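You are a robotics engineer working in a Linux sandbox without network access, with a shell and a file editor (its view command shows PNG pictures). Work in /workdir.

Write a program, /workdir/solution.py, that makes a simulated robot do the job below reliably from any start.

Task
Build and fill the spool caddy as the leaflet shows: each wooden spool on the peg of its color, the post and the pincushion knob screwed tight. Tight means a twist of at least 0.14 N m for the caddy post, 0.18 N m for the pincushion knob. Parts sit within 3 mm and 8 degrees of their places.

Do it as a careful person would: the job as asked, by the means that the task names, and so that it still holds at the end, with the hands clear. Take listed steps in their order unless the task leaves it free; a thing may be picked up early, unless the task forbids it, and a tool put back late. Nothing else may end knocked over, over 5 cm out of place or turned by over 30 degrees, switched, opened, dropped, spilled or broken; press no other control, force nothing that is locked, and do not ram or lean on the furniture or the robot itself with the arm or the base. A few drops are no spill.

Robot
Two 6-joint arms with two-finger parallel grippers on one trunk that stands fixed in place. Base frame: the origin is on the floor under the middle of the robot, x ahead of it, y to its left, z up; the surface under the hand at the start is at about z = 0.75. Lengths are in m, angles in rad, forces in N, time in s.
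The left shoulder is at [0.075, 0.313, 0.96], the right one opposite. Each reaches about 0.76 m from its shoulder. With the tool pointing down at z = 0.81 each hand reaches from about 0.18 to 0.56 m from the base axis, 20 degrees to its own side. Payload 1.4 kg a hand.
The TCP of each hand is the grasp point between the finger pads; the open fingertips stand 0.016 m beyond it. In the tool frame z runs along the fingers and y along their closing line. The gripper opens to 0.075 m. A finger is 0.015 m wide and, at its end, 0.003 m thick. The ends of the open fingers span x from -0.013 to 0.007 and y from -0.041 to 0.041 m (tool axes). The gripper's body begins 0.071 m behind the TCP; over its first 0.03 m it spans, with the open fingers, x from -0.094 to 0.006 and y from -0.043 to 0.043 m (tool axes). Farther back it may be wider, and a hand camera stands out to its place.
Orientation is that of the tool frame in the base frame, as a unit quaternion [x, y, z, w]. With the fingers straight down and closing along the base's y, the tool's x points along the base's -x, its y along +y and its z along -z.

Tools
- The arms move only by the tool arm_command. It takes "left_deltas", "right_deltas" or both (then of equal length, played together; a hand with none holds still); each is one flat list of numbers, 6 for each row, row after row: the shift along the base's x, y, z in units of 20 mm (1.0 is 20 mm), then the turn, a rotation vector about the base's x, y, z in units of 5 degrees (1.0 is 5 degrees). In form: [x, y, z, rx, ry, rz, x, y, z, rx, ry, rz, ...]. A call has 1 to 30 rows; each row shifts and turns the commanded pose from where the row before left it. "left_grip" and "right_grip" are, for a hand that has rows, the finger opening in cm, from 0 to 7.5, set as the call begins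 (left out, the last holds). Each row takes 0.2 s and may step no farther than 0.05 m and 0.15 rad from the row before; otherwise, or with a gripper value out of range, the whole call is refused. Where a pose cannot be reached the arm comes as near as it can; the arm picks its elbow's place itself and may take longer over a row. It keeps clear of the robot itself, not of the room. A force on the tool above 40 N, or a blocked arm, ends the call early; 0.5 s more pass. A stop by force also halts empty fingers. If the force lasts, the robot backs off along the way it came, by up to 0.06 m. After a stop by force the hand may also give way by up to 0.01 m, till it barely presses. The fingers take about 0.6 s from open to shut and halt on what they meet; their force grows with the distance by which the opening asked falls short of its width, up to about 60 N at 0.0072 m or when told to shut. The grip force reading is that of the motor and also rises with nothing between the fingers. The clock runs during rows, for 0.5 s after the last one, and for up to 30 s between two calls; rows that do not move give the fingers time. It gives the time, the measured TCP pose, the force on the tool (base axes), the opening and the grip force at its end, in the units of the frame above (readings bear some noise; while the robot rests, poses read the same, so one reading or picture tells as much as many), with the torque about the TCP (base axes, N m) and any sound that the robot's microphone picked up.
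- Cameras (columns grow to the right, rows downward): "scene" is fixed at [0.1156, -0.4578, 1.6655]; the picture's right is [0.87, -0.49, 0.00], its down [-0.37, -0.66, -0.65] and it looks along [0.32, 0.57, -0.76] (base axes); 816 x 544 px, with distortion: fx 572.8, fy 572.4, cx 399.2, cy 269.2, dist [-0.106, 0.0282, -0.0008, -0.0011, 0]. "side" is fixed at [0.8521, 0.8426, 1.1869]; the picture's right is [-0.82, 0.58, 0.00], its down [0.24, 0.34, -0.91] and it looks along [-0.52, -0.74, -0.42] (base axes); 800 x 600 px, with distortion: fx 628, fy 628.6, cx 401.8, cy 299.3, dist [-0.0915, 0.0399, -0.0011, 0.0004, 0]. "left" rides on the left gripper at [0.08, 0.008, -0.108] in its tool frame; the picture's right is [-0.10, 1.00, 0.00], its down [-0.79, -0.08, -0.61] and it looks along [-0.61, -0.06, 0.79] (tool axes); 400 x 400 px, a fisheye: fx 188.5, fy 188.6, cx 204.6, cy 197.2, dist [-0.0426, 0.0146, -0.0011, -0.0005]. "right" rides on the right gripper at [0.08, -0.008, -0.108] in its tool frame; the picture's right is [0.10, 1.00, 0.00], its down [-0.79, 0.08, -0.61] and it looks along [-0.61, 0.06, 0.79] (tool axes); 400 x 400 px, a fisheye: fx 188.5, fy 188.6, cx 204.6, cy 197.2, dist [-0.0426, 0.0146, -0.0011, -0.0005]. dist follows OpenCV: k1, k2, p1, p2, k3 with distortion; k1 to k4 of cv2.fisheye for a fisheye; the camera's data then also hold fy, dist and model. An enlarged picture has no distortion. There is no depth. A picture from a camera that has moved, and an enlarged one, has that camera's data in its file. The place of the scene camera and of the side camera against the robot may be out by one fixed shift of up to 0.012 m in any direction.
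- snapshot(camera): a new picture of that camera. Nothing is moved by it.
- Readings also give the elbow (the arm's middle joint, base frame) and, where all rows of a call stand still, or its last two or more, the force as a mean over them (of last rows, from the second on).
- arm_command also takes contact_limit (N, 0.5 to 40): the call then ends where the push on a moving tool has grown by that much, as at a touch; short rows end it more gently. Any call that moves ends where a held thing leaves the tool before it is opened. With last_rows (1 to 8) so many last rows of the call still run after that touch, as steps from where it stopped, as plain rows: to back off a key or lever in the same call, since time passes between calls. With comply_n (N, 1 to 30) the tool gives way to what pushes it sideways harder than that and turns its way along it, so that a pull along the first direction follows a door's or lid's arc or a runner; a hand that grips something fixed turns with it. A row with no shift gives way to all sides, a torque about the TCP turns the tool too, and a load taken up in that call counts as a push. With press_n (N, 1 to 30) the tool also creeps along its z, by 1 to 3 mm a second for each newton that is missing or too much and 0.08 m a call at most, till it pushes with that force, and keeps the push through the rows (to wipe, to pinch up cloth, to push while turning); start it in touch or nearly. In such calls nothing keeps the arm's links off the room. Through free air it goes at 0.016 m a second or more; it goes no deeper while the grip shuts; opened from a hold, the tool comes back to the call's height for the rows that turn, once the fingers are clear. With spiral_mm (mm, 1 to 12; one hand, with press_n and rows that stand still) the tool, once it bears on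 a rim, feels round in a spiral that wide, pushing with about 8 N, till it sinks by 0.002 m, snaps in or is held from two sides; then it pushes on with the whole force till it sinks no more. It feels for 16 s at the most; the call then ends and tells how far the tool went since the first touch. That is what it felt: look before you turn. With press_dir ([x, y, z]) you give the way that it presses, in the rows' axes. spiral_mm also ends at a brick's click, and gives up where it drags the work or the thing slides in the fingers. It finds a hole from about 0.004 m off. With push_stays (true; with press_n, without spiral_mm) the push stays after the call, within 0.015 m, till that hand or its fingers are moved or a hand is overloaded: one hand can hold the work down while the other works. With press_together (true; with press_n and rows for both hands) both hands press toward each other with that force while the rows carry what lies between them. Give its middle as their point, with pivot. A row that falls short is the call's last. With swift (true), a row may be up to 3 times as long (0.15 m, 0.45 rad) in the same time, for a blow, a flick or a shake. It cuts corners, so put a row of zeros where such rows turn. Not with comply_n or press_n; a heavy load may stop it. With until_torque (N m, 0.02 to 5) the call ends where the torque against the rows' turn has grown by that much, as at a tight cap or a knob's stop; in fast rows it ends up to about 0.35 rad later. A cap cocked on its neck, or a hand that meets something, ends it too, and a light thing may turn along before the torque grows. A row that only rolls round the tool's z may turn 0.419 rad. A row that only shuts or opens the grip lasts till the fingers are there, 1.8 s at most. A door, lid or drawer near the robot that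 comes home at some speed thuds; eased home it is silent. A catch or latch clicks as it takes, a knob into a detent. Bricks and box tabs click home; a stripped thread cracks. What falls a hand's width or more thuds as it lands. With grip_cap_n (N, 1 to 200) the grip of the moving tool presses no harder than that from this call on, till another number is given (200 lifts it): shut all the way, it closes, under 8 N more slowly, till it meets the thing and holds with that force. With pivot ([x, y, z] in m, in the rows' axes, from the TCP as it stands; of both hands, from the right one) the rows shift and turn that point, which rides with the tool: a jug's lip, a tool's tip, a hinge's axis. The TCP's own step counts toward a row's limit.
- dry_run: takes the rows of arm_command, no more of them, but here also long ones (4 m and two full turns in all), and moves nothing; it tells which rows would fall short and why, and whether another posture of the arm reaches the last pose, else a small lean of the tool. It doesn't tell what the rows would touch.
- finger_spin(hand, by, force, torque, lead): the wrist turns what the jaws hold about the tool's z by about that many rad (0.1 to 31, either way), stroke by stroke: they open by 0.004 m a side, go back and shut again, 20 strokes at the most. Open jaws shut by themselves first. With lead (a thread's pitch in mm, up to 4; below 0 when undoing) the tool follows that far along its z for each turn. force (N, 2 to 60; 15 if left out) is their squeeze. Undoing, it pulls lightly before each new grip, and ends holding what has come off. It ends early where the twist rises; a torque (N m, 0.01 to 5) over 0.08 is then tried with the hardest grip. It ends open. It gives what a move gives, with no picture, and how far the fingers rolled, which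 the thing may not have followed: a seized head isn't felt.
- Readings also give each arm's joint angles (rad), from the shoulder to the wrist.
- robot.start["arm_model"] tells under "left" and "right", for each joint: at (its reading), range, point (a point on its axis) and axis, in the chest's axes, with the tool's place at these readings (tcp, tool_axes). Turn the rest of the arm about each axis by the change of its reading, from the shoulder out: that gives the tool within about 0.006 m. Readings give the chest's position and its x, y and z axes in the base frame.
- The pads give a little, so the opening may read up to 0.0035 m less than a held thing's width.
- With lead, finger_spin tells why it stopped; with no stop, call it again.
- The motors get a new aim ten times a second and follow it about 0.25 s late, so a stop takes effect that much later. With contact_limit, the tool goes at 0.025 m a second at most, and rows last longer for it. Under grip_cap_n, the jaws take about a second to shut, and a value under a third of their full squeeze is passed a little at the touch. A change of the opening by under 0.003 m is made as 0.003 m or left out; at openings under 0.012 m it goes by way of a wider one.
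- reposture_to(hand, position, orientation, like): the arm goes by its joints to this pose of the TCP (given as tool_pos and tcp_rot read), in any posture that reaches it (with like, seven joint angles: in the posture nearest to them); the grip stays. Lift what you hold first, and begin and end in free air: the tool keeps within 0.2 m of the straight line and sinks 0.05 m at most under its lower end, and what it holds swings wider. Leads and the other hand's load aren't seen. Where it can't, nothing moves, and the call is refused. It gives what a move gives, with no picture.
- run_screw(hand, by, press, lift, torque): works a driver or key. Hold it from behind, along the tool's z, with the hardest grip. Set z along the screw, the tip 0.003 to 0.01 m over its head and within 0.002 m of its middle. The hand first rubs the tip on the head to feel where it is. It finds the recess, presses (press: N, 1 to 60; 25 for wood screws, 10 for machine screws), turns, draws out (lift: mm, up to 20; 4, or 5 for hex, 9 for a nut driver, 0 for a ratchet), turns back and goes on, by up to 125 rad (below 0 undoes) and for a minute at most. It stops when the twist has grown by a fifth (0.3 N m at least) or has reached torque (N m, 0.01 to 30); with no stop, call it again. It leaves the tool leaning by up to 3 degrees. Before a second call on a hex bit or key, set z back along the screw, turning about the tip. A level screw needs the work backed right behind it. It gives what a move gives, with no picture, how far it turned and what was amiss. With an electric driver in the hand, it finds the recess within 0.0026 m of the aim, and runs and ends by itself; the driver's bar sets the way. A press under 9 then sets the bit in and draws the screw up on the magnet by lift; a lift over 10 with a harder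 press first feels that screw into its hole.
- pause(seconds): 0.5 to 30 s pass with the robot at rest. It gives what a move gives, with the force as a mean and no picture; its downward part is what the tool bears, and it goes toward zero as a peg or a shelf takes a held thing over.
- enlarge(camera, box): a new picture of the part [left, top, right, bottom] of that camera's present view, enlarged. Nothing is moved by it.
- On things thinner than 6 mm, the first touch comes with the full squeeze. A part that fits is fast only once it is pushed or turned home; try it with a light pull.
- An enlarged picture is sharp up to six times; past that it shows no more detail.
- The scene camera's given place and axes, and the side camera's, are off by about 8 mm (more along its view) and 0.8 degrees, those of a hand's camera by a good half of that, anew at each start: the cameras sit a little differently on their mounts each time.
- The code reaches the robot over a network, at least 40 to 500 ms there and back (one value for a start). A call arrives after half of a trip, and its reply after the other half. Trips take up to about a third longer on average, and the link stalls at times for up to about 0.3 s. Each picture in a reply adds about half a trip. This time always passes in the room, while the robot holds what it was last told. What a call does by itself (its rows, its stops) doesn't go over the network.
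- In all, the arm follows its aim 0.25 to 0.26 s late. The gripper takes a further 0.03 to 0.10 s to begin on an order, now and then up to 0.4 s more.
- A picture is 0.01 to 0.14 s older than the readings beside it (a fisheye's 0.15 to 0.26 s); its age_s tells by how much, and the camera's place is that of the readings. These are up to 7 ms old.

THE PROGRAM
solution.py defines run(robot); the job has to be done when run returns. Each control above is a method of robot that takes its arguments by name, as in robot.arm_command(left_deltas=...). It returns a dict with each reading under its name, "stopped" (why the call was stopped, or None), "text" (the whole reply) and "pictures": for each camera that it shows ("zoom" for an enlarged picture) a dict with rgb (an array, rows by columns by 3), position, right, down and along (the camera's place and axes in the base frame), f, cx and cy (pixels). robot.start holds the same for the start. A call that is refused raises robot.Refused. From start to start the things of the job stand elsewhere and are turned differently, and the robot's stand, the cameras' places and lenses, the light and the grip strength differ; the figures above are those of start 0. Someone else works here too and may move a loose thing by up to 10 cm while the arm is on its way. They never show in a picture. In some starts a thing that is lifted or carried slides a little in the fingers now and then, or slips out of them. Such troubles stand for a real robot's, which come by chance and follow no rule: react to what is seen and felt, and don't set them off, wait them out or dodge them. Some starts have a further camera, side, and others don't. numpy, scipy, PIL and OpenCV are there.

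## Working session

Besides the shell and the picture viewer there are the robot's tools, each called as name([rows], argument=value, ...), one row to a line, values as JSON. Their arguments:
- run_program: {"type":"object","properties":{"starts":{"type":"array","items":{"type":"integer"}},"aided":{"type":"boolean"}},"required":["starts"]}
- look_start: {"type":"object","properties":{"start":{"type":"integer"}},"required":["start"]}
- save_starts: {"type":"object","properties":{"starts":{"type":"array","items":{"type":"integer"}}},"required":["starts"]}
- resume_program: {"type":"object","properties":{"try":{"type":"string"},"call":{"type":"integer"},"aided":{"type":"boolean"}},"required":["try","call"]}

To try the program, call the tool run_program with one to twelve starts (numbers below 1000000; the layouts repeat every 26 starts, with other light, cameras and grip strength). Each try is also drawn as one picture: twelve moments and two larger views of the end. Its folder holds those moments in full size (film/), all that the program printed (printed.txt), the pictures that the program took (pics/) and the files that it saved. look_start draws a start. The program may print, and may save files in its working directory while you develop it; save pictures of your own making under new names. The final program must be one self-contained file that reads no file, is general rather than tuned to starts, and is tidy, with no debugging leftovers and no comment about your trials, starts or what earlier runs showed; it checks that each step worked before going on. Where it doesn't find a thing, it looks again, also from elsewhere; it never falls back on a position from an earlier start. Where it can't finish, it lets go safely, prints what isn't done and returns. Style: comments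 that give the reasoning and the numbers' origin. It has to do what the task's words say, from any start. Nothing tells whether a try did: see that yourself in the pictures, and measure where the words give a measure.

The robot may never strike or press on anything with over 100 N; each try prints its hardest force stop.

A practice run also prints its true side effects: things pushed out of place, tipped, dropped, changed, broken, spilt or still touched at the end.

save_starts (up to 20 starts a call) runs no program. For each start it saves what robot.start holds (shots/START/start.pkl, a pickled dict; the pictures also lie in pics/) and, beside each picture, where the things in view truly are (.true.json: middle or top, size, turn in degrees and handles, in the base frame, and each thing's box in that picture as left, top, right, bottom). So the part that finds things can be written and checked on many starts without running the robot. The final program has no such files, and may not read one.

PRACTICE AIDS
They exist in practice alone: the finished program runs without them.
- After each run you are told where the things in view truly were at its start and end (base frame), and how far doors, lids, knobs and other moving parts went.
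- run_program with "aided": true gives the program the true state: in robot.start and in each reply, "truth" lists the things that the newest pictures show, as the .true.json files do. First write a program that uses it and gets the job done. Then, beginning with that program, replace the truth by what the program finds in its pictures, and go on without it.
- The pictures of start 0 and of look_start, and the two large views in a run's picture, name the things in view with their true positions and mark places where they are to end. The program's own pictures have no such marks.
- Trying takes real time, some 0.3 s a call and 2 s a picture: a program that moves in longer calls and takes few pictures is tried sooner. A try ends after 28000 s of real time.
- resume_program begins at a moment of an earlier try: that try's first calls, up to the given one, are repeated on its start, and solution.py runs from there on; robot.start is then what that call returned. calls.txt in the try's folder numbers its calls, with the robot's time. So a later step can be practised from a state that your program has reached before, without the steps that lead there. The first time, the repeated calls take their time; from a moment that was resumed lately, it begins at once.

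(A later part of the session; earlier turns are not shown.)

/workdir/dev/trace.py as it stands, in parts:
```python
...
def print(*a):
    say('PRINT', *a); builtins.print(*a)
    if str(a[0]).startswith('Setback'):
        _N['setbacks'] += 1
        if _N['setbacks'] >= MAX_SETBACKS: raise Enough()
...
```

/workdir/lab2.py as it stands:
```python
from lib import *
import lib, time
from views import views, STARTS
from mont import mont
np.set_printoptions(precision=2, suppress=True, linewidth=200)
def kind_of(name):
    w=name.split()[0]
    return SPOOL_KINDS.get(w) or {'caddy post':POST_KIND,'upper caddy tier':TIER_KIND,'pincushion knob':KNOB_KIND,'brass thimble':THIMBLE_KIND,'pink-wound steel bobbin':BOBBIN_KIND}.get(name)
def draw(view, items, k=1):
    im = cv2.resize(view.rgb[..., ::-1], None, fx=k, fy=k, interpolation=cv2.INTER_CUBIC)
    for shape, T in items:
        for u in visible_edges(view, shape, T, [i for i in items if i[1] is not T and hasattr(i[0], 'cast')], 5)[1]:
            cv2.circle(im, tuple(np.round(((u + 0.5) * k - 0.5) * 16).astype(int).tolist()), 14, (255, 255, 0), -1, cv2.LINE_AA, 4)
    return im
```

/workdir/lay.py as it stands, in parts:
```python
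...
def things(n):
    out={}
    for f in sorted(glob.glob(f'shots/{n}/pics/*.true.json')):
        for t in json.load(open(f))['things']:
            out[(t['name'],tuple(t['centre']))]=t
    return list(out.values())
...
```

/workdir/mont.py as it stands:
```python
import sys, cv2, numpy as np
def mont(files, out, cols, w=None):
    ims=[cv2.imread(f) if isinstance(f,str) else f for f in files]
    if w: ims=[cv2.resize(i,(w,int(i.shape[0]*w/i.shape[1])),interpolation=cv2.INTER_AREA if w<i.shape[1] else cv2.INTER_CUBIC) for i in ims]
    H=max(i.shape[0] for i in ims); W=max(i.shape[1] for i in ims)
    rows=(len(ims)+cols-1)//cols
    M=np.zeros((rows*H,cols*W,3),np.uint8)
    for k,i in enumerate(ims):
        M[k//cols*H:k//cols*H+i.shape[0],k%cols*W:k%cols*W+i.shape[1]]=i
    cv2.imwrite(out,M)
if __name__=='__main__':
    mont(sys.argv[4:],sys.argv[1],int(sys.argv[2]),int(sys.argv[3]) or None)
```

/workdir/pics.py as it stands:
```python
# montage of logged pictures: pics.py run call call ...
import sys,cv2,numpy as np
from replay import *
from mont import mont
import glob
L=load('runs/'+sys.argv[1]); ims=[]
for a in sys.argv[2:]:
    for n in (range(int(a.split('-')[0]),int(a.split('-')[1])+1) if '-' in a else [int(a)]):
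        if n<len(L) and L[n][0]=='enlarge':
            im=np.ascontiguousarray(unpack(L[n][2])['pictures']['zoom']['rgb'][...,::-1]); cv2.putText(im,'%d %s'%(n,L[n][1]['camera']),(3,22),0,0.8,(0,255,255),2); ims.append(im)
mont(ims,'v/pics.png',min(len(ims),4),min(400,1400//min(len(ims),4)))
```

```bash
cd /workdir && python3 -c "
from lay import *
rows=[]
for n in range(16):
    for t in things(n):
        if 'board' in t['name']: continue
        c=np.array(t['centre']); d=min(np.hypot(c[0]-0.06,c[1]-s*0.3) for s in (1,-1))
        rows.append((round(d,3),n,t['name'],t['centre'],t['tilt']))
for r in sorted(rows,reverse=True)[:22]: print(r)
"; cat t13.py | head -50; cat fake.py | head -30
```

```text
(np.float64(0.721), 14, 'pincushion knob', [0.781, -0.304, 0.772], 0)
(np.float64(0.718), 13, 'pincushion knob', [0.752, -0.11, 0.772], 0)
(np.float64(0.711), 4, 'pincushion knob', [0.768, -0.232, 0.772], 0)
(np.float64(0.709), 3, 'orange wooden spool', [0.768, 0.338, 0.77], 0)
(np.float64(0.707), 12, 'pink-wound steel bobbin', [0.709, -0.019, 0.76], 90)
(np.float64(0.706), 6, 'pincushion knob', [0.761, -0.218, 0.772], 0)
(np.float64(0.702), 9, 'blue wooden spool', [0.753, 0.41, 0.77], 0)
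(np.float64(0.697), 10, 'pincushion knob', [0.745, -0.172, 0.772], 0)
(np.float64(0.69), 13, 'orange wooden spool', [0.725, 0.485, 0.77], 0)
(np.float64(0.685), 9, 'pincushion knob', [0.729, -0.154, 0.772], 0)
(np.float64(0.68), 1, 'brass thimble', [0.718, -0.128, 0.761], 0)
(np.float64(0.671), 12, 'pink-wound steel bobbin', [0.695, 0.083, 0.765], 0)
(np.float64(0.661), 2, 'brass thimble', [0.719, -0.254, 0.761], 0)
(np.float64(0.657), 15, 'pincushion knob', [0.706, -0.18, 0.772], 0)
(np.float64(0.653), 8, 'blue wooden spool', [0.708, 0.378, 0.77], 0)
(np.float64(0.652), 7, 'pincushion knob', [0.694, -0.149, 0.772], 0)
(np.float64(0.65), 5, 'brass thimble', [0.697, -0.17, 0.761], 0)
(np.float64(0.649), 6, 'brass thimble', [0.637, -0.003, 0.761], 0)
(np.float64(0.645), 6, 'blue wooden spool', [0.704, 0.341, 0.77], 0)
(np.float64(0.64), 0, 'red wooden spool', [0.697, 0.357, 0.77], 0)
(np.float64(0.639), 12, 'pink-wound steel bobbin', [0.696, 0.242, 0.765], 0)
(np.float64(0.634), 5, 'caddy post', [0.69, 0.374, 0.764], 91)
# planner on the true layouts
from lab2 import *
from lay import things
import pickle,sys
def make(n,rng=None):
    start=pickle.load(open(f'shots/{n}/start.pkl','rb')); arms=[Arm(a,start) for a in ('left','right')]
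    for a in arms: a.goal=a.home
    w=World(); rng=rng or np.random.default_rng(n)
    for t in things(n):
        c=np.array(t['centre']); k=kind_of(t['name'])
        if t['name']=='caddy base': w.base.T=shift(c[0],c[1],TABLE)@turn(2,np.radians(t['yaw']))
        elif 'board' in t['name']: w.boards.append((shift(c[0],c[1],TABLE)@turn(2,np.radians(t['yaw'])),t['size'][0]/2))
        elif k:
            p=[p for p in w.parts if p.kind is k and p.T is None]
            if p: p[0].T=k.shape.placed(c,rng.uniform(0,6.28) if t['tilt']>5 else np.radians(t['yaw']),np.radians(t['tilt']))
    for p in w.parts:
        if p.T is not None: p.T=w.settled(p.kind,p.T,p.T[:3,3]+UP)
    a=45*DEG if n==12 else 0
    w.leaflet=shift(*w.base.T[:3,3])@turn(2,a)@shift(0.13)
    return w,arms
if __name__=='__main__':
  for n in map(int,sys.argv[1:]):
    w,arms=make(n); P=Planner(w,arms); out=[]; t0=time.time(); worst=0
    for p in w.parts:
        if p.T is None: out.append('?'); p.seat=w.free_seats(p)[0]; p.T=p.seat.pose; continue
        txt=p.kind.name.split()[-1 if p.kind.colour=='walnut' else 0][:3]+(str(round(tilt_of(p.T)/DEG)) if tilt_of(p.T)>0.2 else '')+':'
        for k in range(6):
            t1=time.time(); s=P.next_step(p,4+k); worst=max(worst,time.time()-t1)
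            if not s: txt+='FAIL(%d)'%len(P.grasps(p,p.T)); break
            if s.spin: w.follow(w.base,w.base.T@turn(2,-s.spin)); txt+='T%d '%round(s.spin/DEG); continue
            arm=s.grasp.arm
            try:
                arm.goal=P.route(arm,shift(z=HOVER)@s.grasp.tool)[-1]
                arm.goal=P.route(arm,shift(z=(s.seat.peg if s.seat else 0)+0.012)@s.goal@inverse(s.grasp.held),(p,s.grasp.held))[-1]
            except Trouble: txt+='NOWAY'
            p.T=s.goal; arm.goal=arm.solve(shift(z=HOVER)@s.goal@inverse(s.grasp.held))
            txt+=arm.name[0].upper()+('%.0f'%s.cost if s.seat else 'u' if tilt_of(p.T)<0.2 else 'f')
            if s.seat: break
        p.seat=s.seat if s and s.seat else w.free_seats(p)[0]; p.T=p.seat.pose
        if p.press: g,stroke=P.turning(p); p.tight=True; txt+='/%s%d,%d'%(g.arm.name[0],round(stroke/DEG),g.width*1000)
        out.append(txt)
    print(n,' '.join(out),'| %.0fs %.0fs'%(time.time()-t0,worst),flush=True)
# runs the Job logic against a kinematic stand-in (no pictures), to catch coding errors and planning dead ends
import sys,time,pickle,numpy as np
import lib
from lib import *
import t13
class Fake:
    class Refused(Exception): pass
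    def __init__(s,n):
        s.start=pickle.load(open(f'shots/{n}/start.pkl','rb')); s.A={a:Arm(a,s.start) for a in ('left','right')}; s.clock=0; s.calls=0
        s.cmd={a:A.read(A.q) for a,A in s.A.items()}; s.q={a:A.q for a,A in s.A.items()}; s.open={a:0.075 for a in s.A}; s.rng=np.random.default_rng(n)
    def reply(s):
        r={'stopped':None,'text':''}; s.calls+=1; s.clock+=0.8
        for a,A in s.A.items():
            T=A.read(s.q[a]); r.update({a+'_tool_pos':T[:3,3],a+'_tcp_rot':Rotation.from_matrix(T[:3,:3]).as_quat(),a+'_opening':s.open[a],a+'_force':np.zeros(3),a+'_moment':np.zeros(3)})
        return r
    def follow(s,a):
        c=joints_for(s.cmd[a],s.A[a].mount); c=c-lead(c,0); lag=lead(c,1)-lead(c,0)+s.rng.normal(0,0.001,6); s.q[a]=np.clip(s.q[a],c-lag,c+lag)
    def reposture_to(s,hand,position,orientation,like=None):
        s.cmd[hand]=pose(Rotation.from_quat(orientation).as_matrix(),position); s.follow(hand); return s.reply()
    def arm_command(s,**k):
        for a in s.A:
            if a+'_deltas' in k:
                rows=np.reshape(k[a+'_deltas'],(-1,6))*np.repeat([0.02,5*DEG],3); assert 1<=len(rows)<=30 and length(rows[:,:3]).max()<=0.05 and length(rows[:,3:]).max()<=0.15
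                if a+'_grip' in k:
                    g=k[a+'_grip']/100; p=s.job.rig.arms[a=='right'].tool[:3,3]
                    near=any(length(t.middle-p)<0.04 for t in s.job.world.things())
                    s.open[a]=g+0.009 if near and g<s.open[a]-0.01 and len(rows)<4 else g
                for r in rows: s.cmd[a]=nudged(s.cmd[a],r); s.follow(a); s.clock+=0.2
        return s.reply()
def play(n):
```

```bash
cd /workdir && for n in 0 3 4 5 7 8 9 10 14 15 38 39; do grep "overview" runs/029_start$n/say.txt | tail -1 | sed 's/  */ /g' | cut -c1-100 | sed "s/^/$n /"; grep calib runs/029_start$n/say.txt | sed 's/  */ /g' | cut -c1-150; done; grep -A3 "plan knob" runs/029_start{14,4,9}/say.txt | sed 's/  */ /g' | cut -c1-170 | head -50
```

```text
0 [69 92] overview base [515.6 94.27] -100.55 true [[0.523, 0.092, 0.775], -101.0] leaflet [659.65 78.
[61 92] calib left 9 rms [0.84 0.31 0.54 0.1 0.08 0.05] offset [ 1.59 14.75 -13.67 83.49 24.5 -44.01]
[61 92] calib right 9 rms [0.29 0.28 0.24 0.07 0.08 0.04] offset [ 4.88 6.3 -8.59 -8.2 21.99 -101.1 ]
3 [64 97] overview base [535.95 88.91] -82.53 true [[0.549, 0.089, 0.775], -83.0] leaflet [646.91 63.0
[58 97] calib left 9 rms [0.38 0.38 0.33 0.06 0.06 0.06] offset [-6.79 4.65 -6.78 52.26 4.03 43.52]
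[58 97] calib right 9 rms [0.57 0.28 0.26 0.05 0.08 0.03] offset [ 4.31 2.19 -2.41 74.88 -15.75 22.98]
4 [64 99] overview base [519.98 21.35] -91.11 true [[0.521, 0.018, 0.775], -92.0] leaflet [663.4 44.37
[58 99] calib left 9 rms [0.45 0.2 0.25 0.03 0.08 0.06] offset [ 5.39 10.88 -0.36 4.79 1.1 -46.69]
[58 99] calib right 9 rms [0.36 0.31 0.29 0.05 0.03 0.05] offset [-7.29 6.7 -2.94 -1.21 46.65 15.4 ]
5 [65 111] overview base [551.94 75.42] -87.89 true [[0.55, 0.078, 0.775], -88.0] leaflet [665.01 88.3
[59 111] calib left 9 rms [0.24 0.19 0.13 0.05 0.03 0.05] offset [ 14.2 5.02 -5.46 21.35 -43.34 -59.1 ]
[59 111] calib right 9 rms [0.33 0.19 0.27 0.03 0.03 0.03] offset [ -3.2 0.77 -1.65 -42.74 8.76 -31.52]
7 [65 111] overview base [517.19 181.02] -8.07 true [[0.522, 0.18, 0.775], -8.0] leaflet [654.74 202.6
[59 111] calib left 9 rms [0.31 0.28 0.37 0.05 0.07 0.03] offset [ -4.83 -1.13 2.82 -1.21 25.26 -38.54]
[59 111] calib right 9 rms [0.32 0.25 0.24 0.03 0.04 0.03] offset [ 5.61 2.17 -9.75 36.58 -24.25 60.69]
8 [64 108] overview base [553.62 138.82] -89.56 true [[0.552, 0.139, 0.775], -90.0] leaflet [671.52 11
[58 108] calib left 9 rms [0.31 0.27 0.4 0.04 0.04 0.05] offset [ 14.71 9.06 1.24 22.22 -44.68 8.32]
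[58 108] calib right 9 rms [0.38 0.2 0.23 0.03 0.03 0.06] offset [ -5.2 -1.81 -4.12 -59.69 21.51 -34.5 ]
9 [64 107] overview base [542.62 126.79] -96.82 true [[0.546, 0.125, 0.775], -97.0] leaflet [663.17 15
[58 107] calib left 9 rms [0.43 0.47 0.29 0.06 0.05 0.04] offset [ 2.03 3.91 -1.13 22.5 -2.21 2.02]
[58 107] calib right 9 rms [0.26 0.19 0.19 0.03 0.06 0.04] offset [ -0.85 -1.6 -6.24 0.03 21.41 -22.29]
10 [69 100] overview base [553.31 108.87] -97.30 true [[0.544, 0.101, 0.775], -98.0] leaflet [680. 110.
[61 100] calib left 9 rms [0.3 0.3 0.5 0.05 0.08 0.05] offset [ 8.13 2.99 -7.12 0.44 7.31 27.27]
[61 100] calib right 5 rms [0.09 0.42 0.68 0.03 0.08 0.03] offset [ 3.01 1.03 -28.5 -75.25 23.5 58.4 ]
14 [69 123] overview base [536.37 -25.2 ] -85.23 true [[0.546, -0.03, 0.775], -86.0] leaflet [654.06 -3
[61 123] calib left 7 rms [1.48 0.57 0.82 0.08 0.11 0.03] offset [ 5.28 -1.18 -15.55 101.24 33.88 -37.97]
[61 123] calib right 9 rms [0.31 0.28 0.14 0.02 0.03 0.05] offset [ 8.19 5.09 -9.45 11.72 5.02 -30.24]
15 [64 107] overview base [521.71 114.68] -89.19 true [[0.517, 0.115, 0.775], -89.0] leaflet [670.05 11
[58 107] calib left 8 rms [0.8 0.42 0.53 0.1 0.08 0.04] offset [-10.64 -5.04 -25.97 -78.3 30.92 -29.3 ]
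[58 107] calib right 9 rms [0.85 0.68 0.47 0.05 0.08 0.05] offset [ -4.16 4.13 -6.82 58.04 -0.44 -22.68]
38 [69 132] overview base [522.04 300.4 ] -44.36 true [[0.52, 0.293, 0.775], -45.0] leaflet [618.41 399
[61 132] calib left 9 rms [0.21 0.27 0.15 0.05 0.04 0.03] offset [ -4.49 8.6 0.38 -23.2 58.84 -15.95]
[61 132] calib right 9 rms [0.25 0.24 0.24 0.03 0.04 0.03] offset [ 1.46 10.47 -6.14 -29.91 26.46 -19.74]
39 [64 96] overview base [541.11 191.3 ] -89.70 true [[0.541, 0.189, 0.775], -90.0] leaflet [664.98 177
[59 96] calib left 9 rms [0.28 0.37 0.17 0.05 0.06 0.04] offset [-4.32 7.34 -3.87 -7.57 29.05 -2.99]
[59 96] calib right 9 rms [0.39 0.21 0.33 0.03 0.05 0.03] offset [ 0.53 2.14 -10. 11.12 5.94 -28.05]
runs/029_start14/say.txt:[647 1232] plan knob [ 773 -298 772] t0 NONE
runs/029_start14/say.txt-[647 1232] PRINT Setback: no hand can get at the pincushion knob.
runs/029_start14/say.txt:[659 1243] plan knob [ 773 -298 772] t0 NONE
runs/029_start14/say.txt:[659 1243] plan knob [ 773 -298 772] t0 NONE
runs/029_start14/say.txt-[659 1243] PRINT Setback: no hand can get at the pincushion knob.
runs/029_start14/say.txt:[668 1243] plan knob [ 773 -298 772] t0 right cost 3.19 stage [ 0.4 -0.12] t0 pitch 60 open 60 q [-0.01 1.42 -0.94 0.03 -0.01 0.03] cpu 14.20
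runs/029_start14/say.txt-[671 1293] hover [0.07 0.5 0. ] [ 774 -297 772] t0 ok
runs/029_start14/say.txt-[672 1298] down err [ 0.09 -2.04 4.22] F [-0.4 0.5 4.8]
runs/029_start14/say.txt-[675 1302] held [ 0.16 0.09 -2.12] swing 0.5 open 44.4/36.9 sup 0.69
--
runs/029_start14/say.txt:[680 1318] plan knob [ 400 -120 772] t0 left cost 0.24 seat pitch 40 open 60 q [-0.91 0.77 0.11 -0.11 -0.02 0.01] cpu 2.80
runs/029_start14/say.txt-[686 1334] hover [ 1.64 -1.05 0. ] [ 402 -121 772] t0 ok
runs/029_start14/say.txt-[687 1343] down err [ 2.28 -0.86 1.22] F [2.2 0.9 2.4]
runs/029_start14/say.txt-[690 1347] held [ 0.26 -0.12 0.84] swing 0.4 open 43.9/36.9 sup 0.53
--
runs/029_start4/say.txt:[518 787] plan knob [ 769 -226 772] t0 right cost 3.84 seat pitch 58 open 60 q [ 0.1 1.39 -0.92 0.08 0.03 -0.05] cpu 0.09
runs/029_start4/say.txt-[521 794] hover [-0.01 -0.85 0. ] [ 769 -227 772] t0 ok
runs/029_start4/say.txt-[522 797] down err [-0.37 -1.81 -0.51] F [1.6 0.5 3.2]
runs/029_start4/say.txt-[525 800] held [ 1.13 0.16 -1.65] swing 0.6 open 44.0/36.9 sup 0.61
--
runs/029_start9/say.txt:[477 836] plan knob [ 726 -151 772] t0 right cost 0.44 seat pitch 52 open 60 q [ 0.23 1.29 -0.78 0.14 -0.06 0.06] cpu 0.23
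runs/029_start9/say.txt-[480 850] hover [-0.39 0.15 0. ] [ 726 -151 772] t0 ok
runs/029_start9/say.txt-[481 853] down err [-1.05 0.29 -2.68] F [-3.5 -0.3 3.6]
runs/029_start9/say.txt-[484 857] held [-0.51 -0.21 -0.35] swing 0.3 open 44.2/36.9 sup 0.52
```

```bash
cd /workdir && sed -n 1,70p runs/029_start10/calls.txt | cut -c1-90 | sed -n 34,66p; python3 pics.py 029_start10 36-61
```

```text
34 52.6 s arm_command
35 52.8 s enlarge
36 56.7 s arm_command
37 61.3 s arm_command
38 61.5 s enlarge
39 65.0 s arm_command
40 65.2 s enlarge
41 65.5 s enlarge
42 70.0 s arm_command
43 70.2 s enlarge
44 73.5 s arm_command
45 73.7 s enlarge
46 74.0 s enlarge
47 77.5 s arm_command
48 77.7 s enlarge
49 81.6 s arm_command
50 81.8 s enlarge
51 82.1 s enlarge
52 85.5 s arm_command
53 85.7 s enlarge
54 90.6 s arm_command
55 90.8 s enlarge
56 94.0 s arm_command
57 94.2 s enlarge
58 100.3 s arm_command
59 100.5 s enlarge
60 101.0 s enlarge
61 102.4 s enlarge
62 102.9 s enlarge
63 103.2 s enlarge
64 103.6 s enlarge
65 103.8 s enlarge
66 104.2 s enlarge
```

View /workdir/v/pics.png

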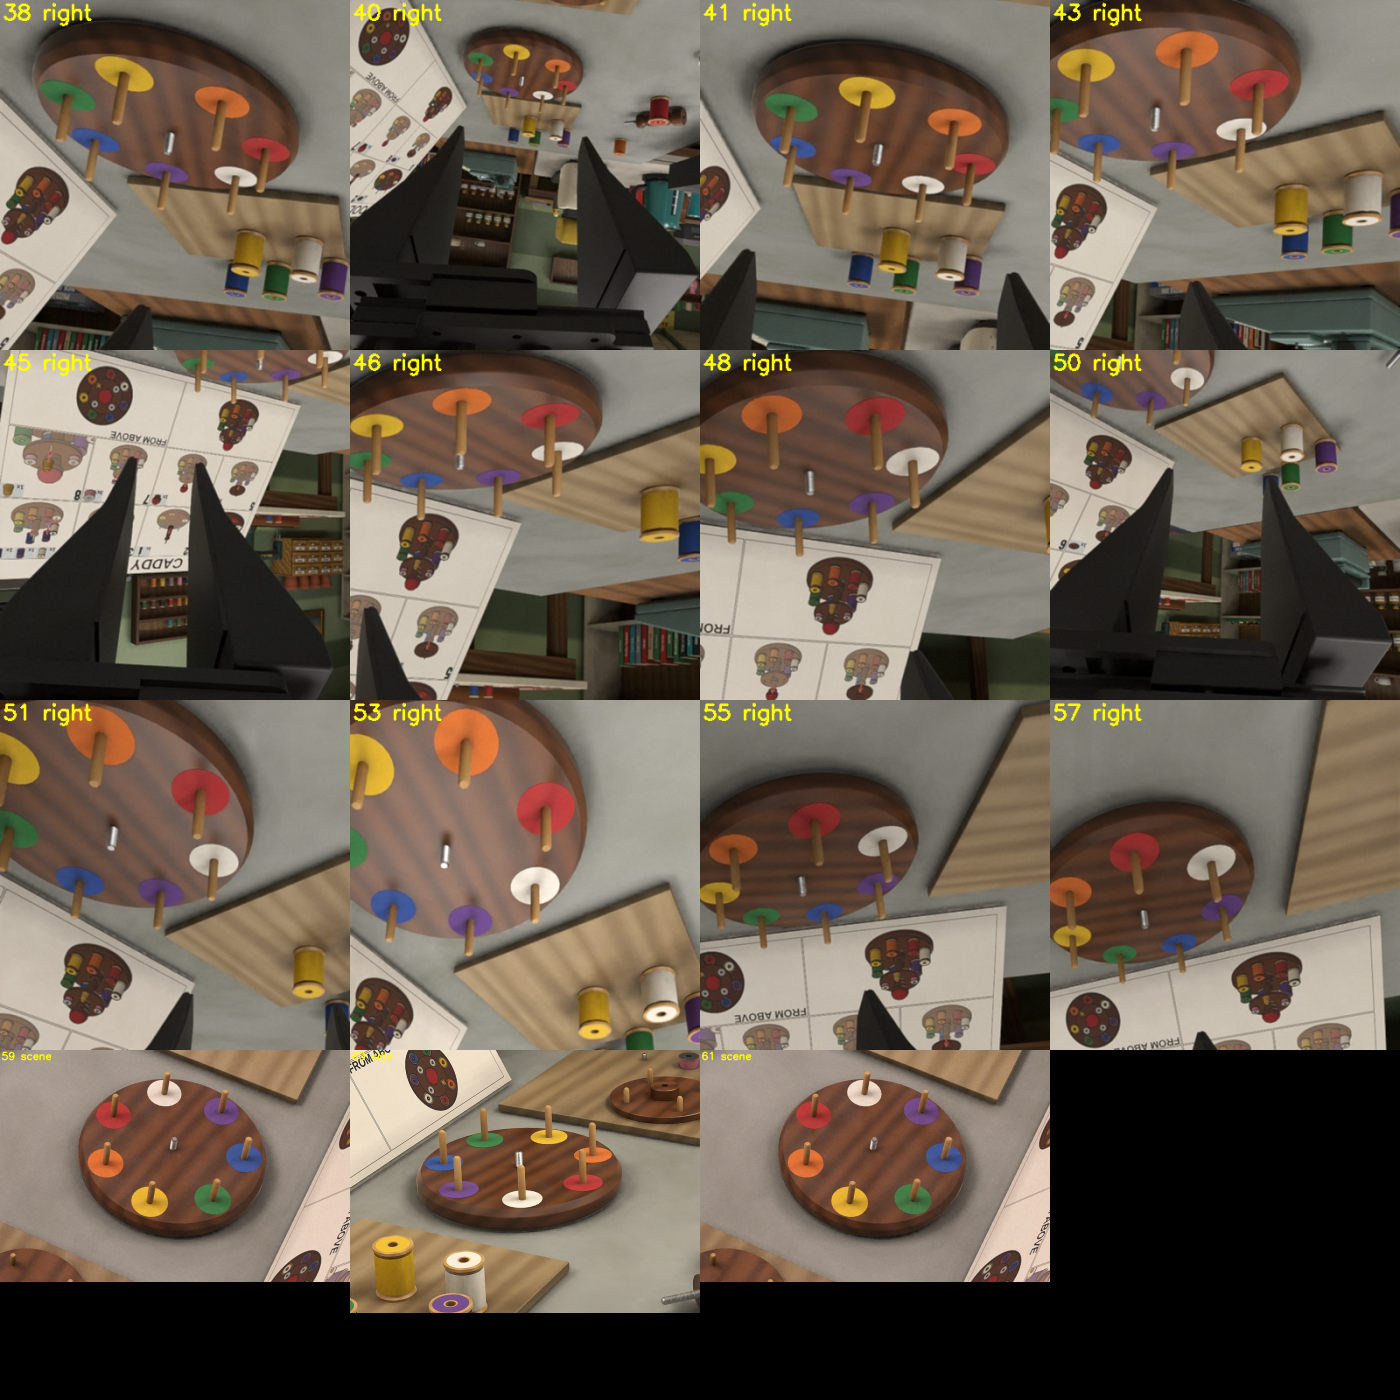

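```bash
cd /workdir && cat src/35_finding.py
```

```text
# ---------------------------------------------------------------------------------------------
# Finding things in pictures without knowing where they are.
# ---------------------------------------------------------------------------------------------

SURE = 0.2      # a fit that has this much more support than its kind needs is beyond doubt
HAND_SHADE = 0.35       # the share of a part's edges that the hand's shadow can blot out
LEVEL = doubt((0.01, 0.01, 0.002), (0.005, 0.005, 0.05))      # what is known of a thing that stands on the table


def level_map(view, image, centre, count, cell, z):
    """A picture laid flat on the level z, count cells each way from centre: places, values, in sight."""
    steps = np.arange(-count, count + 1) * cell
    places = np.stack(np.meshgrid(centre[0] + steps, centre[1] + steps, [z], indexing='ij'), -1)[:, :, 0]
    pixels = view.project(places)
    shown = view.shows(pixels)
    return places, sample(image, pixels) * shown, shown


def ring_of_colours(view, near, radius, z):
    """The base's rough pose within radius of near, by the ring of colours on the level z, or None."""
    cell, rim = 4 * MM, 17      # the ring's radius is 17 cells
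    count, discs = int(radius / cell), {}
    for colour in PEG_COLOURS[:-1]:
        places, patch, _ = level_map(view, view.likeness(colour), near, count + rim, cell, z)
        # A disc is a round patch with none of its colour around it.
        discs[colour] = cv2.GaussianBlur(patch, (0, 0), 2.0) - cv2.GaussianBlur(patch, (0, 0), 6.0)
    most, T = 0.5, None
    for yaw in np.arange(0, 360, 6) * DEG:
        votes = 0
        for colour, disc in discs.items():
            i, j = rim + np.round(turn(2, yaw)[:2, :2] @ PEGS[colour] * MM / cell).astype(int)
            votes = votes + np.minimum(disc[i:i + 2 * count + 1, j:j + 2 * count + 1], 0.3)
        i, j = np.unravel_index(votes.argmax(), votes.shape)
        if votes[i, j] > most:
            most, T = votes[i, j], shift(*places[i + rim, j + rim, :2], TABLE) @ turn(2, yaw)
    return T


def find_base(view, near, radius):
    """The fit of the empty base within radius of near, or None. The camera's pose may be degrees off."""
    T = ring_of_colours(view, near, radius, TABLE + 0.02)
    if T is None:
        return None
    # The middles of the discs bring the tilt near enough for the edges to take over.
    seen = []
    for colour in PEG_COLOURS[:-1]:
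        peg = np.r_[PEGS[colour] * MM, 0.02]
        places, patch, _ = level_map(view, view.likeness(colour), carry(T, peg[None])[0], 12, 2 * MM, TABLE + 0.02)
        if (patch > 0.2).sum() > 100:       # half a disc
            seen.append((peg, view.project(places[patch > 0.2].mean(0))))
    if len(seen) >= 3:
        pegs, middles = map(np.array, zip(*seen))
        scatter = 1.5 * MM * view.scale(T[:3, 3])

        def misfit(step):
            return np.r_[(view.project(carry(nudged(T, step), pegs)) - middles).ravel() / scatter, step / np.repeat([0.02, 0.07], 3)]
        T = nudged(T, least_squares(misfit, np.zeros(6), loss='soft_l1', x_scale=0.01).x)
    fit = Fit([(view, BASE)], T, doubt(0.02, 0.1), reaches=(10, 8, 6, 4, 3, 2, 2))
    return fit if fit.support > 0.4 else None


def find_leaflet(views, base):
    """The pose of the leaflet's foot. It stands behind the base and is paler than what is around it."""
    yaw, behind, aside = grid(heading_of(base[:3, 3]) + np.arange(-90, 91, 3) * DEG, np.arange(0.08, 0.22, 0.01), np.arange(-0.12, 0.121, 0.01))
    poses = shift(*base[:3, 3]) @ turn(2, yaw) @ shift(behind, aside)
    points, tangents, _ = LEAFLET.edges(None, 0.03)
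    outward = np.cross(SHEET[:3, 2], tangents)
    paler, facing = 0, []
    for view in views:
        # Its back is no paler than the table, and edge on it shows nothing.
        facing.append(unit(carry(inverse(poses @ SHEET), view.eye[None])[:, 0])[:, 2] > 0.25)
        inside, outside = (view.project(carry(poses, points + side * 0.01 * outward)) for side in (-1, 1))
        pale = view.blurred(1.0).min(2)
        rise = np.clip(sample(pale, inside) - sample(pale, outside), -30, 30) * view.shows(inside) * view.shows(outside)
        paler = paler + rise.mean(1) * facing[-1]
    fits = []
    while len(fits) < 25 and paler.max() > 0:
        guess = poses[paler.argmax()]
        sights = [(view, LEAFLET) for view, front in zip(views, facing) if front[paler.argmax()]]
        fits.append(Fit(sights, guess, LEVEL, reaches=(8, 6, 4, 3, 2)))
        paler[length(carry(poses, points) - carry(guess, points)).mean(1) < 0.03] = 0
    fit = max(fits, key=lambda fit: fit.support ** 2 * fit.seen, default=None)
    return on_table(fit.T) if fit and fit.support > 0.55 else None


def find_boards(views, base):
    """The boards around the base, as (pose, half side): squares of their wood's colour."""
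    cell, count = 4 * MM, 140
    maps = [level_map(view, view.likeness('board'), base[:3, 3], count, cell, TABLE + BOARD_HEIGHT) for view in views]
    places, wood = maps[0][0], np.float32(sum(m[1] for m in maps) / np.maximum(sum(m[2] for m in maps), 1))
    halves, yaws = grid(BOARD_HALVES, np.arange(0, 90, 3) * DEG)
    offsets = np.stack(np.mgrid[-40:41, -40:41], -1) * cell
    squares = [np.abs(offsets @ turn(2, yaw)[:2, :2]).max(2) / half for half, yaw in zip(halves, yaws)]
    fill = np.array([cv2.filter2D(wood, -1, (s < 1) / (s < 1).sum() - (abs(s - 1.1) < 0.1) / (abs(s - 1.1) < 0.1).sum()) for s in squares])
    fill[:, (places[..., 0] < 0.25) | (np.abs(places[..., 1]) > 0.62)] = 0      # beyond the table, wood is furniture
    boards = []
    while fill.max() > 0.2:
        k, i, j = np.unravel_index(fill.argmax(), fill.shape)
        guess = shift(*places[i, j, :2], TABLE) @ turn(2, yaws[k])
        fits = [(Fit([(view, Outline(SQUARE * half + BOARD_HEIGHT * UP)) for view in views], guess, LEVEL, reaches=(8, 5, 3, 2)), half)
                for half in BOARD_HALVES]
        fit, half = max(fits, key=lambda trial: trial[0].support)
        boards.append((on_table(fit.T), half))
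        fill[:, length(places - places[i, j]) < 1.8 * half] = 0
    return boards


def sightings(view, kind, centre, radius):
    """Where within radius of centre a part of this kind may be: patches of its colour, as (clearness, place)."""
    likeness = view.likeness(kind.colour)
    if kind.colour == 'white':
        # The table is of the same tint, but darker.
        pale = view.rgb.min(2)
        around = cv2.medianBlur(pale, 2 * min(int(0.04 * view.scale(centre)), 60) + 1)
        likeness = likeness * np.float32(np.clip((pale / (around + 1.0) - 1.08) / 0.12, 0, 1))
    cell = 1.5 * MM
    places, likeness, _ = level_map(view, likeness, centre, int(radius / cell), cell, centre[2] + 0.018)
    size = 0.6 * kind.shape.radius / cell
    patches = cv2.GaussianBlur(likeness, (0, 0), size) - 0.7 * cv2.GaussianBlur(likeness, (0, 0), 2.5 * size)
    found = []
    while len(found) < 3 and patches.max() > 0.05:
        found.append((patches.max(), places.reshape(-1, 3)[patches.argmax()]))
        patches[length(places - found[-1][1]) < 2 * kind.shape.span] = 0
    return found


def coloured(view, shape, T, finishes, others=()):
    """Whether these finishes show where the shape at T should have them."""
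    spots = colour_spots(view, shape, T, others)
    likeness = np.hstack([[]] + [sample(view.likeness(finish), spots[finish]) for finish in finishes if finish in spots])
    return len(likeness) > 5 and likeness.mean() > 0.3


def refit(view, kind, T, radius, others=(), shade=0.0):
    """The fit of a part that is known to within radius, or None. shade is the share of its edges that may be too dark."""
    T, _ = slide(view, kind.shape, T, radius, others)
    fit = Fit([(view, kind.shape)], T, doubt(0.006, 0.1), others)
    # Seen side on, all rims of a spool's end fall on one line, and any straight edge would pass for them.
    edged = fit.seen > 15 and fit.support > (1 - shade) * kind.support and (shade or fit.weakest > 0.5 * kind.support)
    return fit if edged and coloured(view, kind.shape, fit.T, [kind.colour], others) else None


def best_fit(*fits):
    return max(filter(None, fits), key=lambda fit: fit.support, default=None)


def recognise(view, kind, near, radius, others=()):
    """The fit of a part that stands, lies or leans with its middle within radius of near, or None."""
    shape = kind.shape

    def tried(middle, heading, tilt, radius):
        T, agreement = slide(view, shape, shape.placed(middle, heading, tilt), radius, others, stride=4)
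        return agreement, shape.middle(T), heading, tilt

    def best(trials):
        return max(trials, key=lambda trial: trial[0])

    # Headings are so fine that a part's ends are at most 4 mm from where they are tried.
    step = min(8 * MM / shape.span, 30 * DEG)
    headings = np.arange(0, np.pi / 2, step) if kind is TIER_KIND else [0.0]
    fit = refit(view, kind, shape.placed(*best(tried(near, heading, 0, radius) for heading in headings)[1:]), 2 * MM, others)
    if fit and fit.support > kind.support + SURE or kind is TIER_KIND:
        return fit
    fits = [fit]
    for tilt in (30, 60, 90) if kind.either_end else (90,) if kind is POST_KIND else (45, 85, 125):
        # Opposite leanings look much alike, so both halves of the compass are followed up.
        for half in (0, np.pi):
            trial = best(tried(near, half + heading, tilt * DEG, radius) for heading in np.arange(0, np.pi, step))
            for size in step * np.array([0.5, 0.4, 0.2]):
                trial = best(tried(trial[1], trial[2] + i * size, trial[3] + j * size, 3 * MM) for i, j in zip(*grid((0, -1, 1), (0, -1, 1))))
            fits.append(refit(view, kind, shape.placed(*trial[1:]), 2 * MM, others))
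    return best_fit(*fits)


def refit_held(view, kind, T, tool, others=()):
    """The fit of a held part, or None. It may have slid in the fingers, or swung about the line between them."""
    fits = [refit(view, kind, T, 5 * MM, others, HAND_SHADE)]
    if not fits[0] or fits[0].support < kind.support + 0.15:
        swung = tool @ PAD @ turn(1, np.arange(-90, 91, 7.5) * DEG) @ inverse(tool @ PAD) @ T
        T, _ = max((slide(view, kind.shape, T, 0.012, others, stride=3) for T in swung), key=lambda trial: trial[1])
        fits.append(refit(view, kind, T, 2 * MM, others, HAND_SHADE))
    return best_fit(*fits)


def register(view, shape, T, radius, others=()):
    """Corrects the view's pose so that it shows the shape at T. Gives that correction, or None if it is not there."""
    before = view.T
    view.T = T @ inverse(slide(view, shape, T, radius, others)[0]) @ view.T
    fit = Fit([(view, shape)], T, doubt(0.005, (0.012, 0.012, 0.03)), others)
    view.T = T @ inverse(fit.T) @ view.T
    return view.T @ inverse(before) if fit.support > 0.35 and fit.seen > 50 else None
```

```bash
cd /workdir && cat src/30_vision.py
```

```text
# ---------------------------------------------------------------------------------------------
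# Measuring in pictures: a shape's edges are projected and pulled onto the edges in the picture.
# ---------------------------------------------------------------------------------------------

# Colours as log(red / green) and log(green / blue), which light and shade hardly change. Each finish
# lies near a line from its glossy or pale look to its full one: (one end, other end, scatter).
TINTS = {'white': ((-0.02, 0.0), (0.06, 0.12), 0.05), 'board': ((0.13, 0.17), (0.2, 0.31), 0.04),
         'beech': ((0.2, 0.33), (0.32, 0.53), 0.06), 'walnut': ((0.2, 0.1), (0.43, 0.36), 0.05),
         'red': ((0.85, 0.02), (1.15, 0.04), 0.12), 'cushion': ((0.55, 0.01), (1.0, -0.03), 0.08),
         'pink': ((0.42, -0.13), (0.53, 0.0), 0.07), 'orange': ((0.55, 0.54), (0.68, 0.85), 0.1),
         'yellow': ((0.18, 0.95), (0.27, 1.4), 0.13), 'brass': ((0.2, 0.62), (0.33, 0.95), 0.09),
         'green': ((-0.65, 0.52), (-0.45, 0.45), 0.13), 'blue': ((-0.4, -0.6), (-0.2, -0.4), 0.12),
         'purple': ((0.32, -0.58), (0.37, -0.4), 0.11)}


class View:
    """An enlarged (undistorted) picture and the pose T of the camera that took it."""

    def __init__(self, picture, T):
        self.rgb, self.f, self.T = picture['rgb'], picture['f'], T
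        self.centre = np.array([picture['cx'], picture['cy']])
        self.size = np.array(self.rgb.shape[1::-1])
        self.smooth = cv2.GaussianBlur(self.rgb.astype(np.float32), (0, 0), 0.7)
        self.covered = np.zeros(self.rgb.shape[:2], np.float32)     # 1 where something is in the way
        self.maps = {}

    @cached_property
    def tint(self):
        return -np.diff(np.log(self.smooth + 12), axis=2)       # the 12 keeps grain in the dark from counting

    def likeness(self, finish):
        """For each pixel, from 0 to 1, how well its colour fits this finish."""
        if finish not in self.maps:
            pale, full, scatter = (np.float32(value) for value in TINTS[finish])
            along = np.clip((self.tint - pale) @ (full - pale) / ((full - pale) @ (full - pale)), 0, 1)
            self.maps[finish] = np.exp(-0.5 * (length(self.tint - pale - along[..., None] * (full - pale)) / scatter) ** 2)
        return self.maps[finish]

    def blurred(self, sigma):
        if sigma not in self.maps:
            self.maps[sigma] = cv2.GaussianBlur(self.smooth, (0, 0), sigma)
        return self.maps[sigma]

    @property
    def eye(self):
        return self.T[:3, 3]

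    def project(self, points):
        local = (points - self.eye) @ self.T[:3, :3]
        return self.f * local[..., :2] / np.maximum(local[..., 2:], 0.01) + self.centre

    def scale(self, point):
        """Pixels to the metre at this point."""
        return self.f / max((point - self.eye) @ self.T[:3, 2], 0.01)

    def rays(self, pixels):
        return np.concatenate([(pixels - self.centre) / self.f, np.ones_like(pixels[..., :1])], -1) @ self.T[:3, :3].T

    def on_level(self, pixels, z):
        rays = self.rays(pixels)
        return self.eye + rays * (z - self.eye[2]) / np.minimum(rays[..., 2:], -1e-3)

    def shows(self, pixels):
        inside = ((pixels > 3) & (pixels < self.size - 4)).all(-1)
        return inside & (sample(self.covered, pixels) < 0.5)

    def cover(self, points, margin=2):
        """Marks the convex hull of these points as out of sight."""
        hull = cv2.convexHull(np.clip(self.project(points), -5000, 5000).astype(np.int32))
        cv2.fillConvexPoly(self.covered, hull, 1.0)
        cv2.polylines(self.covered, [hull], True, 1.0, 2 * margin + 1)


def sample(image, pixels):
    """Bilinear samples of a picture at any array of (column, row)."""
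    flat = pixels.reshape(-1, 2).astype(np.float32)
    rows = np.zeros((len(flat) // 1024 + 1, 1024, 2), np.float32)     # remap takes no long rows
    rows.reshape(-1, 2)[:len(flat)] = flat
    values = cv2.remap(image, rows, None, cv2.INTER_LINEAR, borderMode=cv2.BORDER_REPLICATE)
    return values.reshape((-1,) + image.shape[2:])[:len(flat)].reshape(pixels.shape[:-1] + image.shape[2:])


def in_front(eye, points, others):
    """Which points are hidden from eye by one of the (shape, pose) in others."""
    hidden = np.zeros(len(points), bool)
    reach = length(points - eye)
    rays = (points - eye) / reach[:, None]
    for shape, T in others:
        near = ~hidden & (length(np.cross(rays, shape.middle(T) - eye)) < shape.span)
        if near.any():
            hidden[near] = shape.cast((eye - T[:3, 3]) @ T[:3, :3], rays[near] @ T[:3, :3])[0] < reach[near] - 0.6 * MM
    return hidden


def visible_edges(view, shape, T, others=(), spacing=6):
    """Edge points about spacing pixels apart: places, pixels, normals in the picture, weights."""
    eye = (view.eye - T[:3, 3]) @ T[:3, :3]
    points, tangents, weights = shape.edges(eye, spacing * length(eye) / view.f)
    points, tangents = carry(T, points), tangents @ T[:3, :3].T
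    pixels = view.project(points)
    along = unit(view.project(points + 1e-4 * tangents) - pixels)
    seen = view.shows(pixels)
    seen[seen] = ~in_front(view.eye, points[seen], others)
    return points[seen], pixels[seen], (along[:, ::-1] * [-1, 1])[seen], weights[seen]


def edge_offsets(view, pixels, normals, reach):
    """How far along each normal the nearest clear edge lies (pixels), and how clear it is (0 to 1)."""
    steps = np.arange(-reach - 1, reach + 1.01, 0.5)
    across = pixels[:, None] + steps[:, None] * normals[:, None]
    along = (normals[:, ::-1] * [-1, 1])[:, None]
    profile = sum(sample(view.smooth, across + k * along) for k in (-1.5, 0, 1.5)) / 3
    slope = length(profile[:, 2:] - profile[:, :-2])
    before, peak, after, steps = slope[:, :-2], slope[:, 1:-1], slope[:, 2:], steps[2:-2]
    appeal = ((peak >= after) & (peak > before)) * np.minimum(peak, 25) * np.exp(-0.5 * (steps / (0.6 * reach)) ** 2)
    best = np.arange(len(pixels)), appeal.argmax(1)
    before, peak, after = before[best], peak[best], after[best]
    fine = 0.25 * np.clip((before - after) / np.minimum(before - 2 * peak + after, -1e-6), -1, 1)
    # Grain makes slopes of up to 3 grey levels a pixel; from 15 on an edge is beyond doubt.
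    return steps[best[1]] + fine, np.clip((peak - 3) / 12, 0, 1) * (appeal[best] > 0)


def doubt(position, angle):
    """The information matrix of a pose known to about so many m and rad (one figure or three each)."""
    return np.diag(np.r_[np.broadcast_to(position, 3), np.broadcast_to(angle, 3)] ** -2.0)


class Fit:
    """The pose T of one rigid thing that best explains its edges in one or more views.

    sights is a list of (view, shape); prior is what is known about the guess beforehand.
    support is the share of the edges in sight that were found, and seen is their number.
    weakest is that share among the edges that run in the worst direction.
    """

    def __init__(self, sights, guess, prior, others=(), reaches=(10, 6, 4, 2.5, 2)):
        self.T, self.information, self.support, self.weakest, self.seen = guess, prior, 0.0, 0.0, 0.0
        for reach in reaches:
            rows = [self.measure(view, shape, others, reach) for view, shape in sights]
            change, offsets, weights, clear, normals = (np.concatenate(column) for column in zip(*rows))
            self.seen = weights.sum()
            if self.seen < 3:
                return
            back, step = between(self.T, guess), np.zeros(6)
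            for k in range(6):
                # Wrong edges lose their say as the tolerance shrinks. Neighbouring points err
                # together, so each counts as if it were good to one pixel only.
                tolerance = max(0.35, 0.15 * reach, 0.5 * reach * 0.6 ** k)
                say = weights * clear / (1 + ((offsets - change @ step) / tolerance) ** 2)
                self.information = change.T @ (change * say[:, None]) + prior
                step = np.linalg.solve(self.information, change.T @ (say * offsets) + prior @ back)
            self.T = nudged(self.T, step)
        found = weights * clear * (np.abs(offsets - change @ step) < 0.8)
        running = np.cos(heading_of(normals)[:, None] - np.arange(0, 180, 15) * DEG) ** 2
        self.support, self.weakest = found.sum() / self.seen, (found @ running / (weights @ running + 1e-9)).min()

    def measure(self, view, shape, others, reach):
        points, pixels, normals, weights = visible_edges(view, shape, self.T, others)
        offsets, clear = edge_offsets(view, pixels, normals, reach)
        local = (points - view.eye) @ view.T[:3, :3]
        by_shift = np.c_[normals, -(normals * local[:, :2]).sum(1) / local[:, 2]] * view.f / local[:, 2:] @ view.T[:3, :3].T
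        return np.c_[by_shift, np.cross(points - self.T[:3, 3], by_shift)], offsets, weights, clear, normals


def colour_spots(view, shape, T, others=()):
    """Pixels spread over what shows of a shape, listed by the finish that should be seen there."""
    outline = view.project(carry(T, shape.rims))
    pixels = np.stack(grid(*np.linspace(outline.min(0), outline.max(0), 18)[1:-1].T), -1)
    rays = view.rays(pixels)
    depth, face = shape.cast((view.eye - T[:3, 3]) @ T[:3, :3], rays @ T[:3, :3])
    seen = (face >= 0) & view.shows(pixels)
    seen[seen] = ~in_front(view.eye, view.eye + rays[seen] * depth[seen, None], others)
    finish = np.where(seen, shape.finish[face], '')
    return {name: pixels[finish == name] for name in TINTS if name in finish}


def slide(view, shape, T, radius, others=(), stride=None):
    """T moved across the line of sight by up to radius (m), to where edges and colours agree best.

    Also gives that agreement, from 0 to 1. stride is the search's step in pixels.
    """
    scale = view.scale(T[:3, 3])
    stride = stride or max(1.5, round(radius * scale / 7) / 2)
    _, pixels, normals, weights = visible_edges(view, shape, T, others, spacing=max(6, 2 * stride))
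    if not len(pixels):
        return T, 0.0
    count = int(radius * scale / stride) + 1
    moves = np.stack(grid(*[stride * np.arange(-count, count + 1)] * 2), -1)
    moves = moves[length(moves) <= stride * count][:, None]
    blurred = view.blurred(0.8 * stride)
    rise = length(sample(blurred, pixels + moves + stride * normals) - sample(blurred, pixels + moves - stride * normals))
    agreement = np.sqrt(np.minimum(rise / 60, 1)) @ weights / weights.sum()
    spots = colour_spots(view, shape, T, others) if isinstance(shape, Shape) else None
    if spots:
        likeness = np.hstack([sample(view.likeness(finish), at + moves) for finish, at in spots.items()])
        agreement = 0.65 * agreement + 0.35 * likeness.mean(1)
    best = moves[agreement.argmax(), 0]
    return pose(T[:3, :3], T[:3, 3] + view.T[:3, :2] @ best / scale), agreement.max()
```

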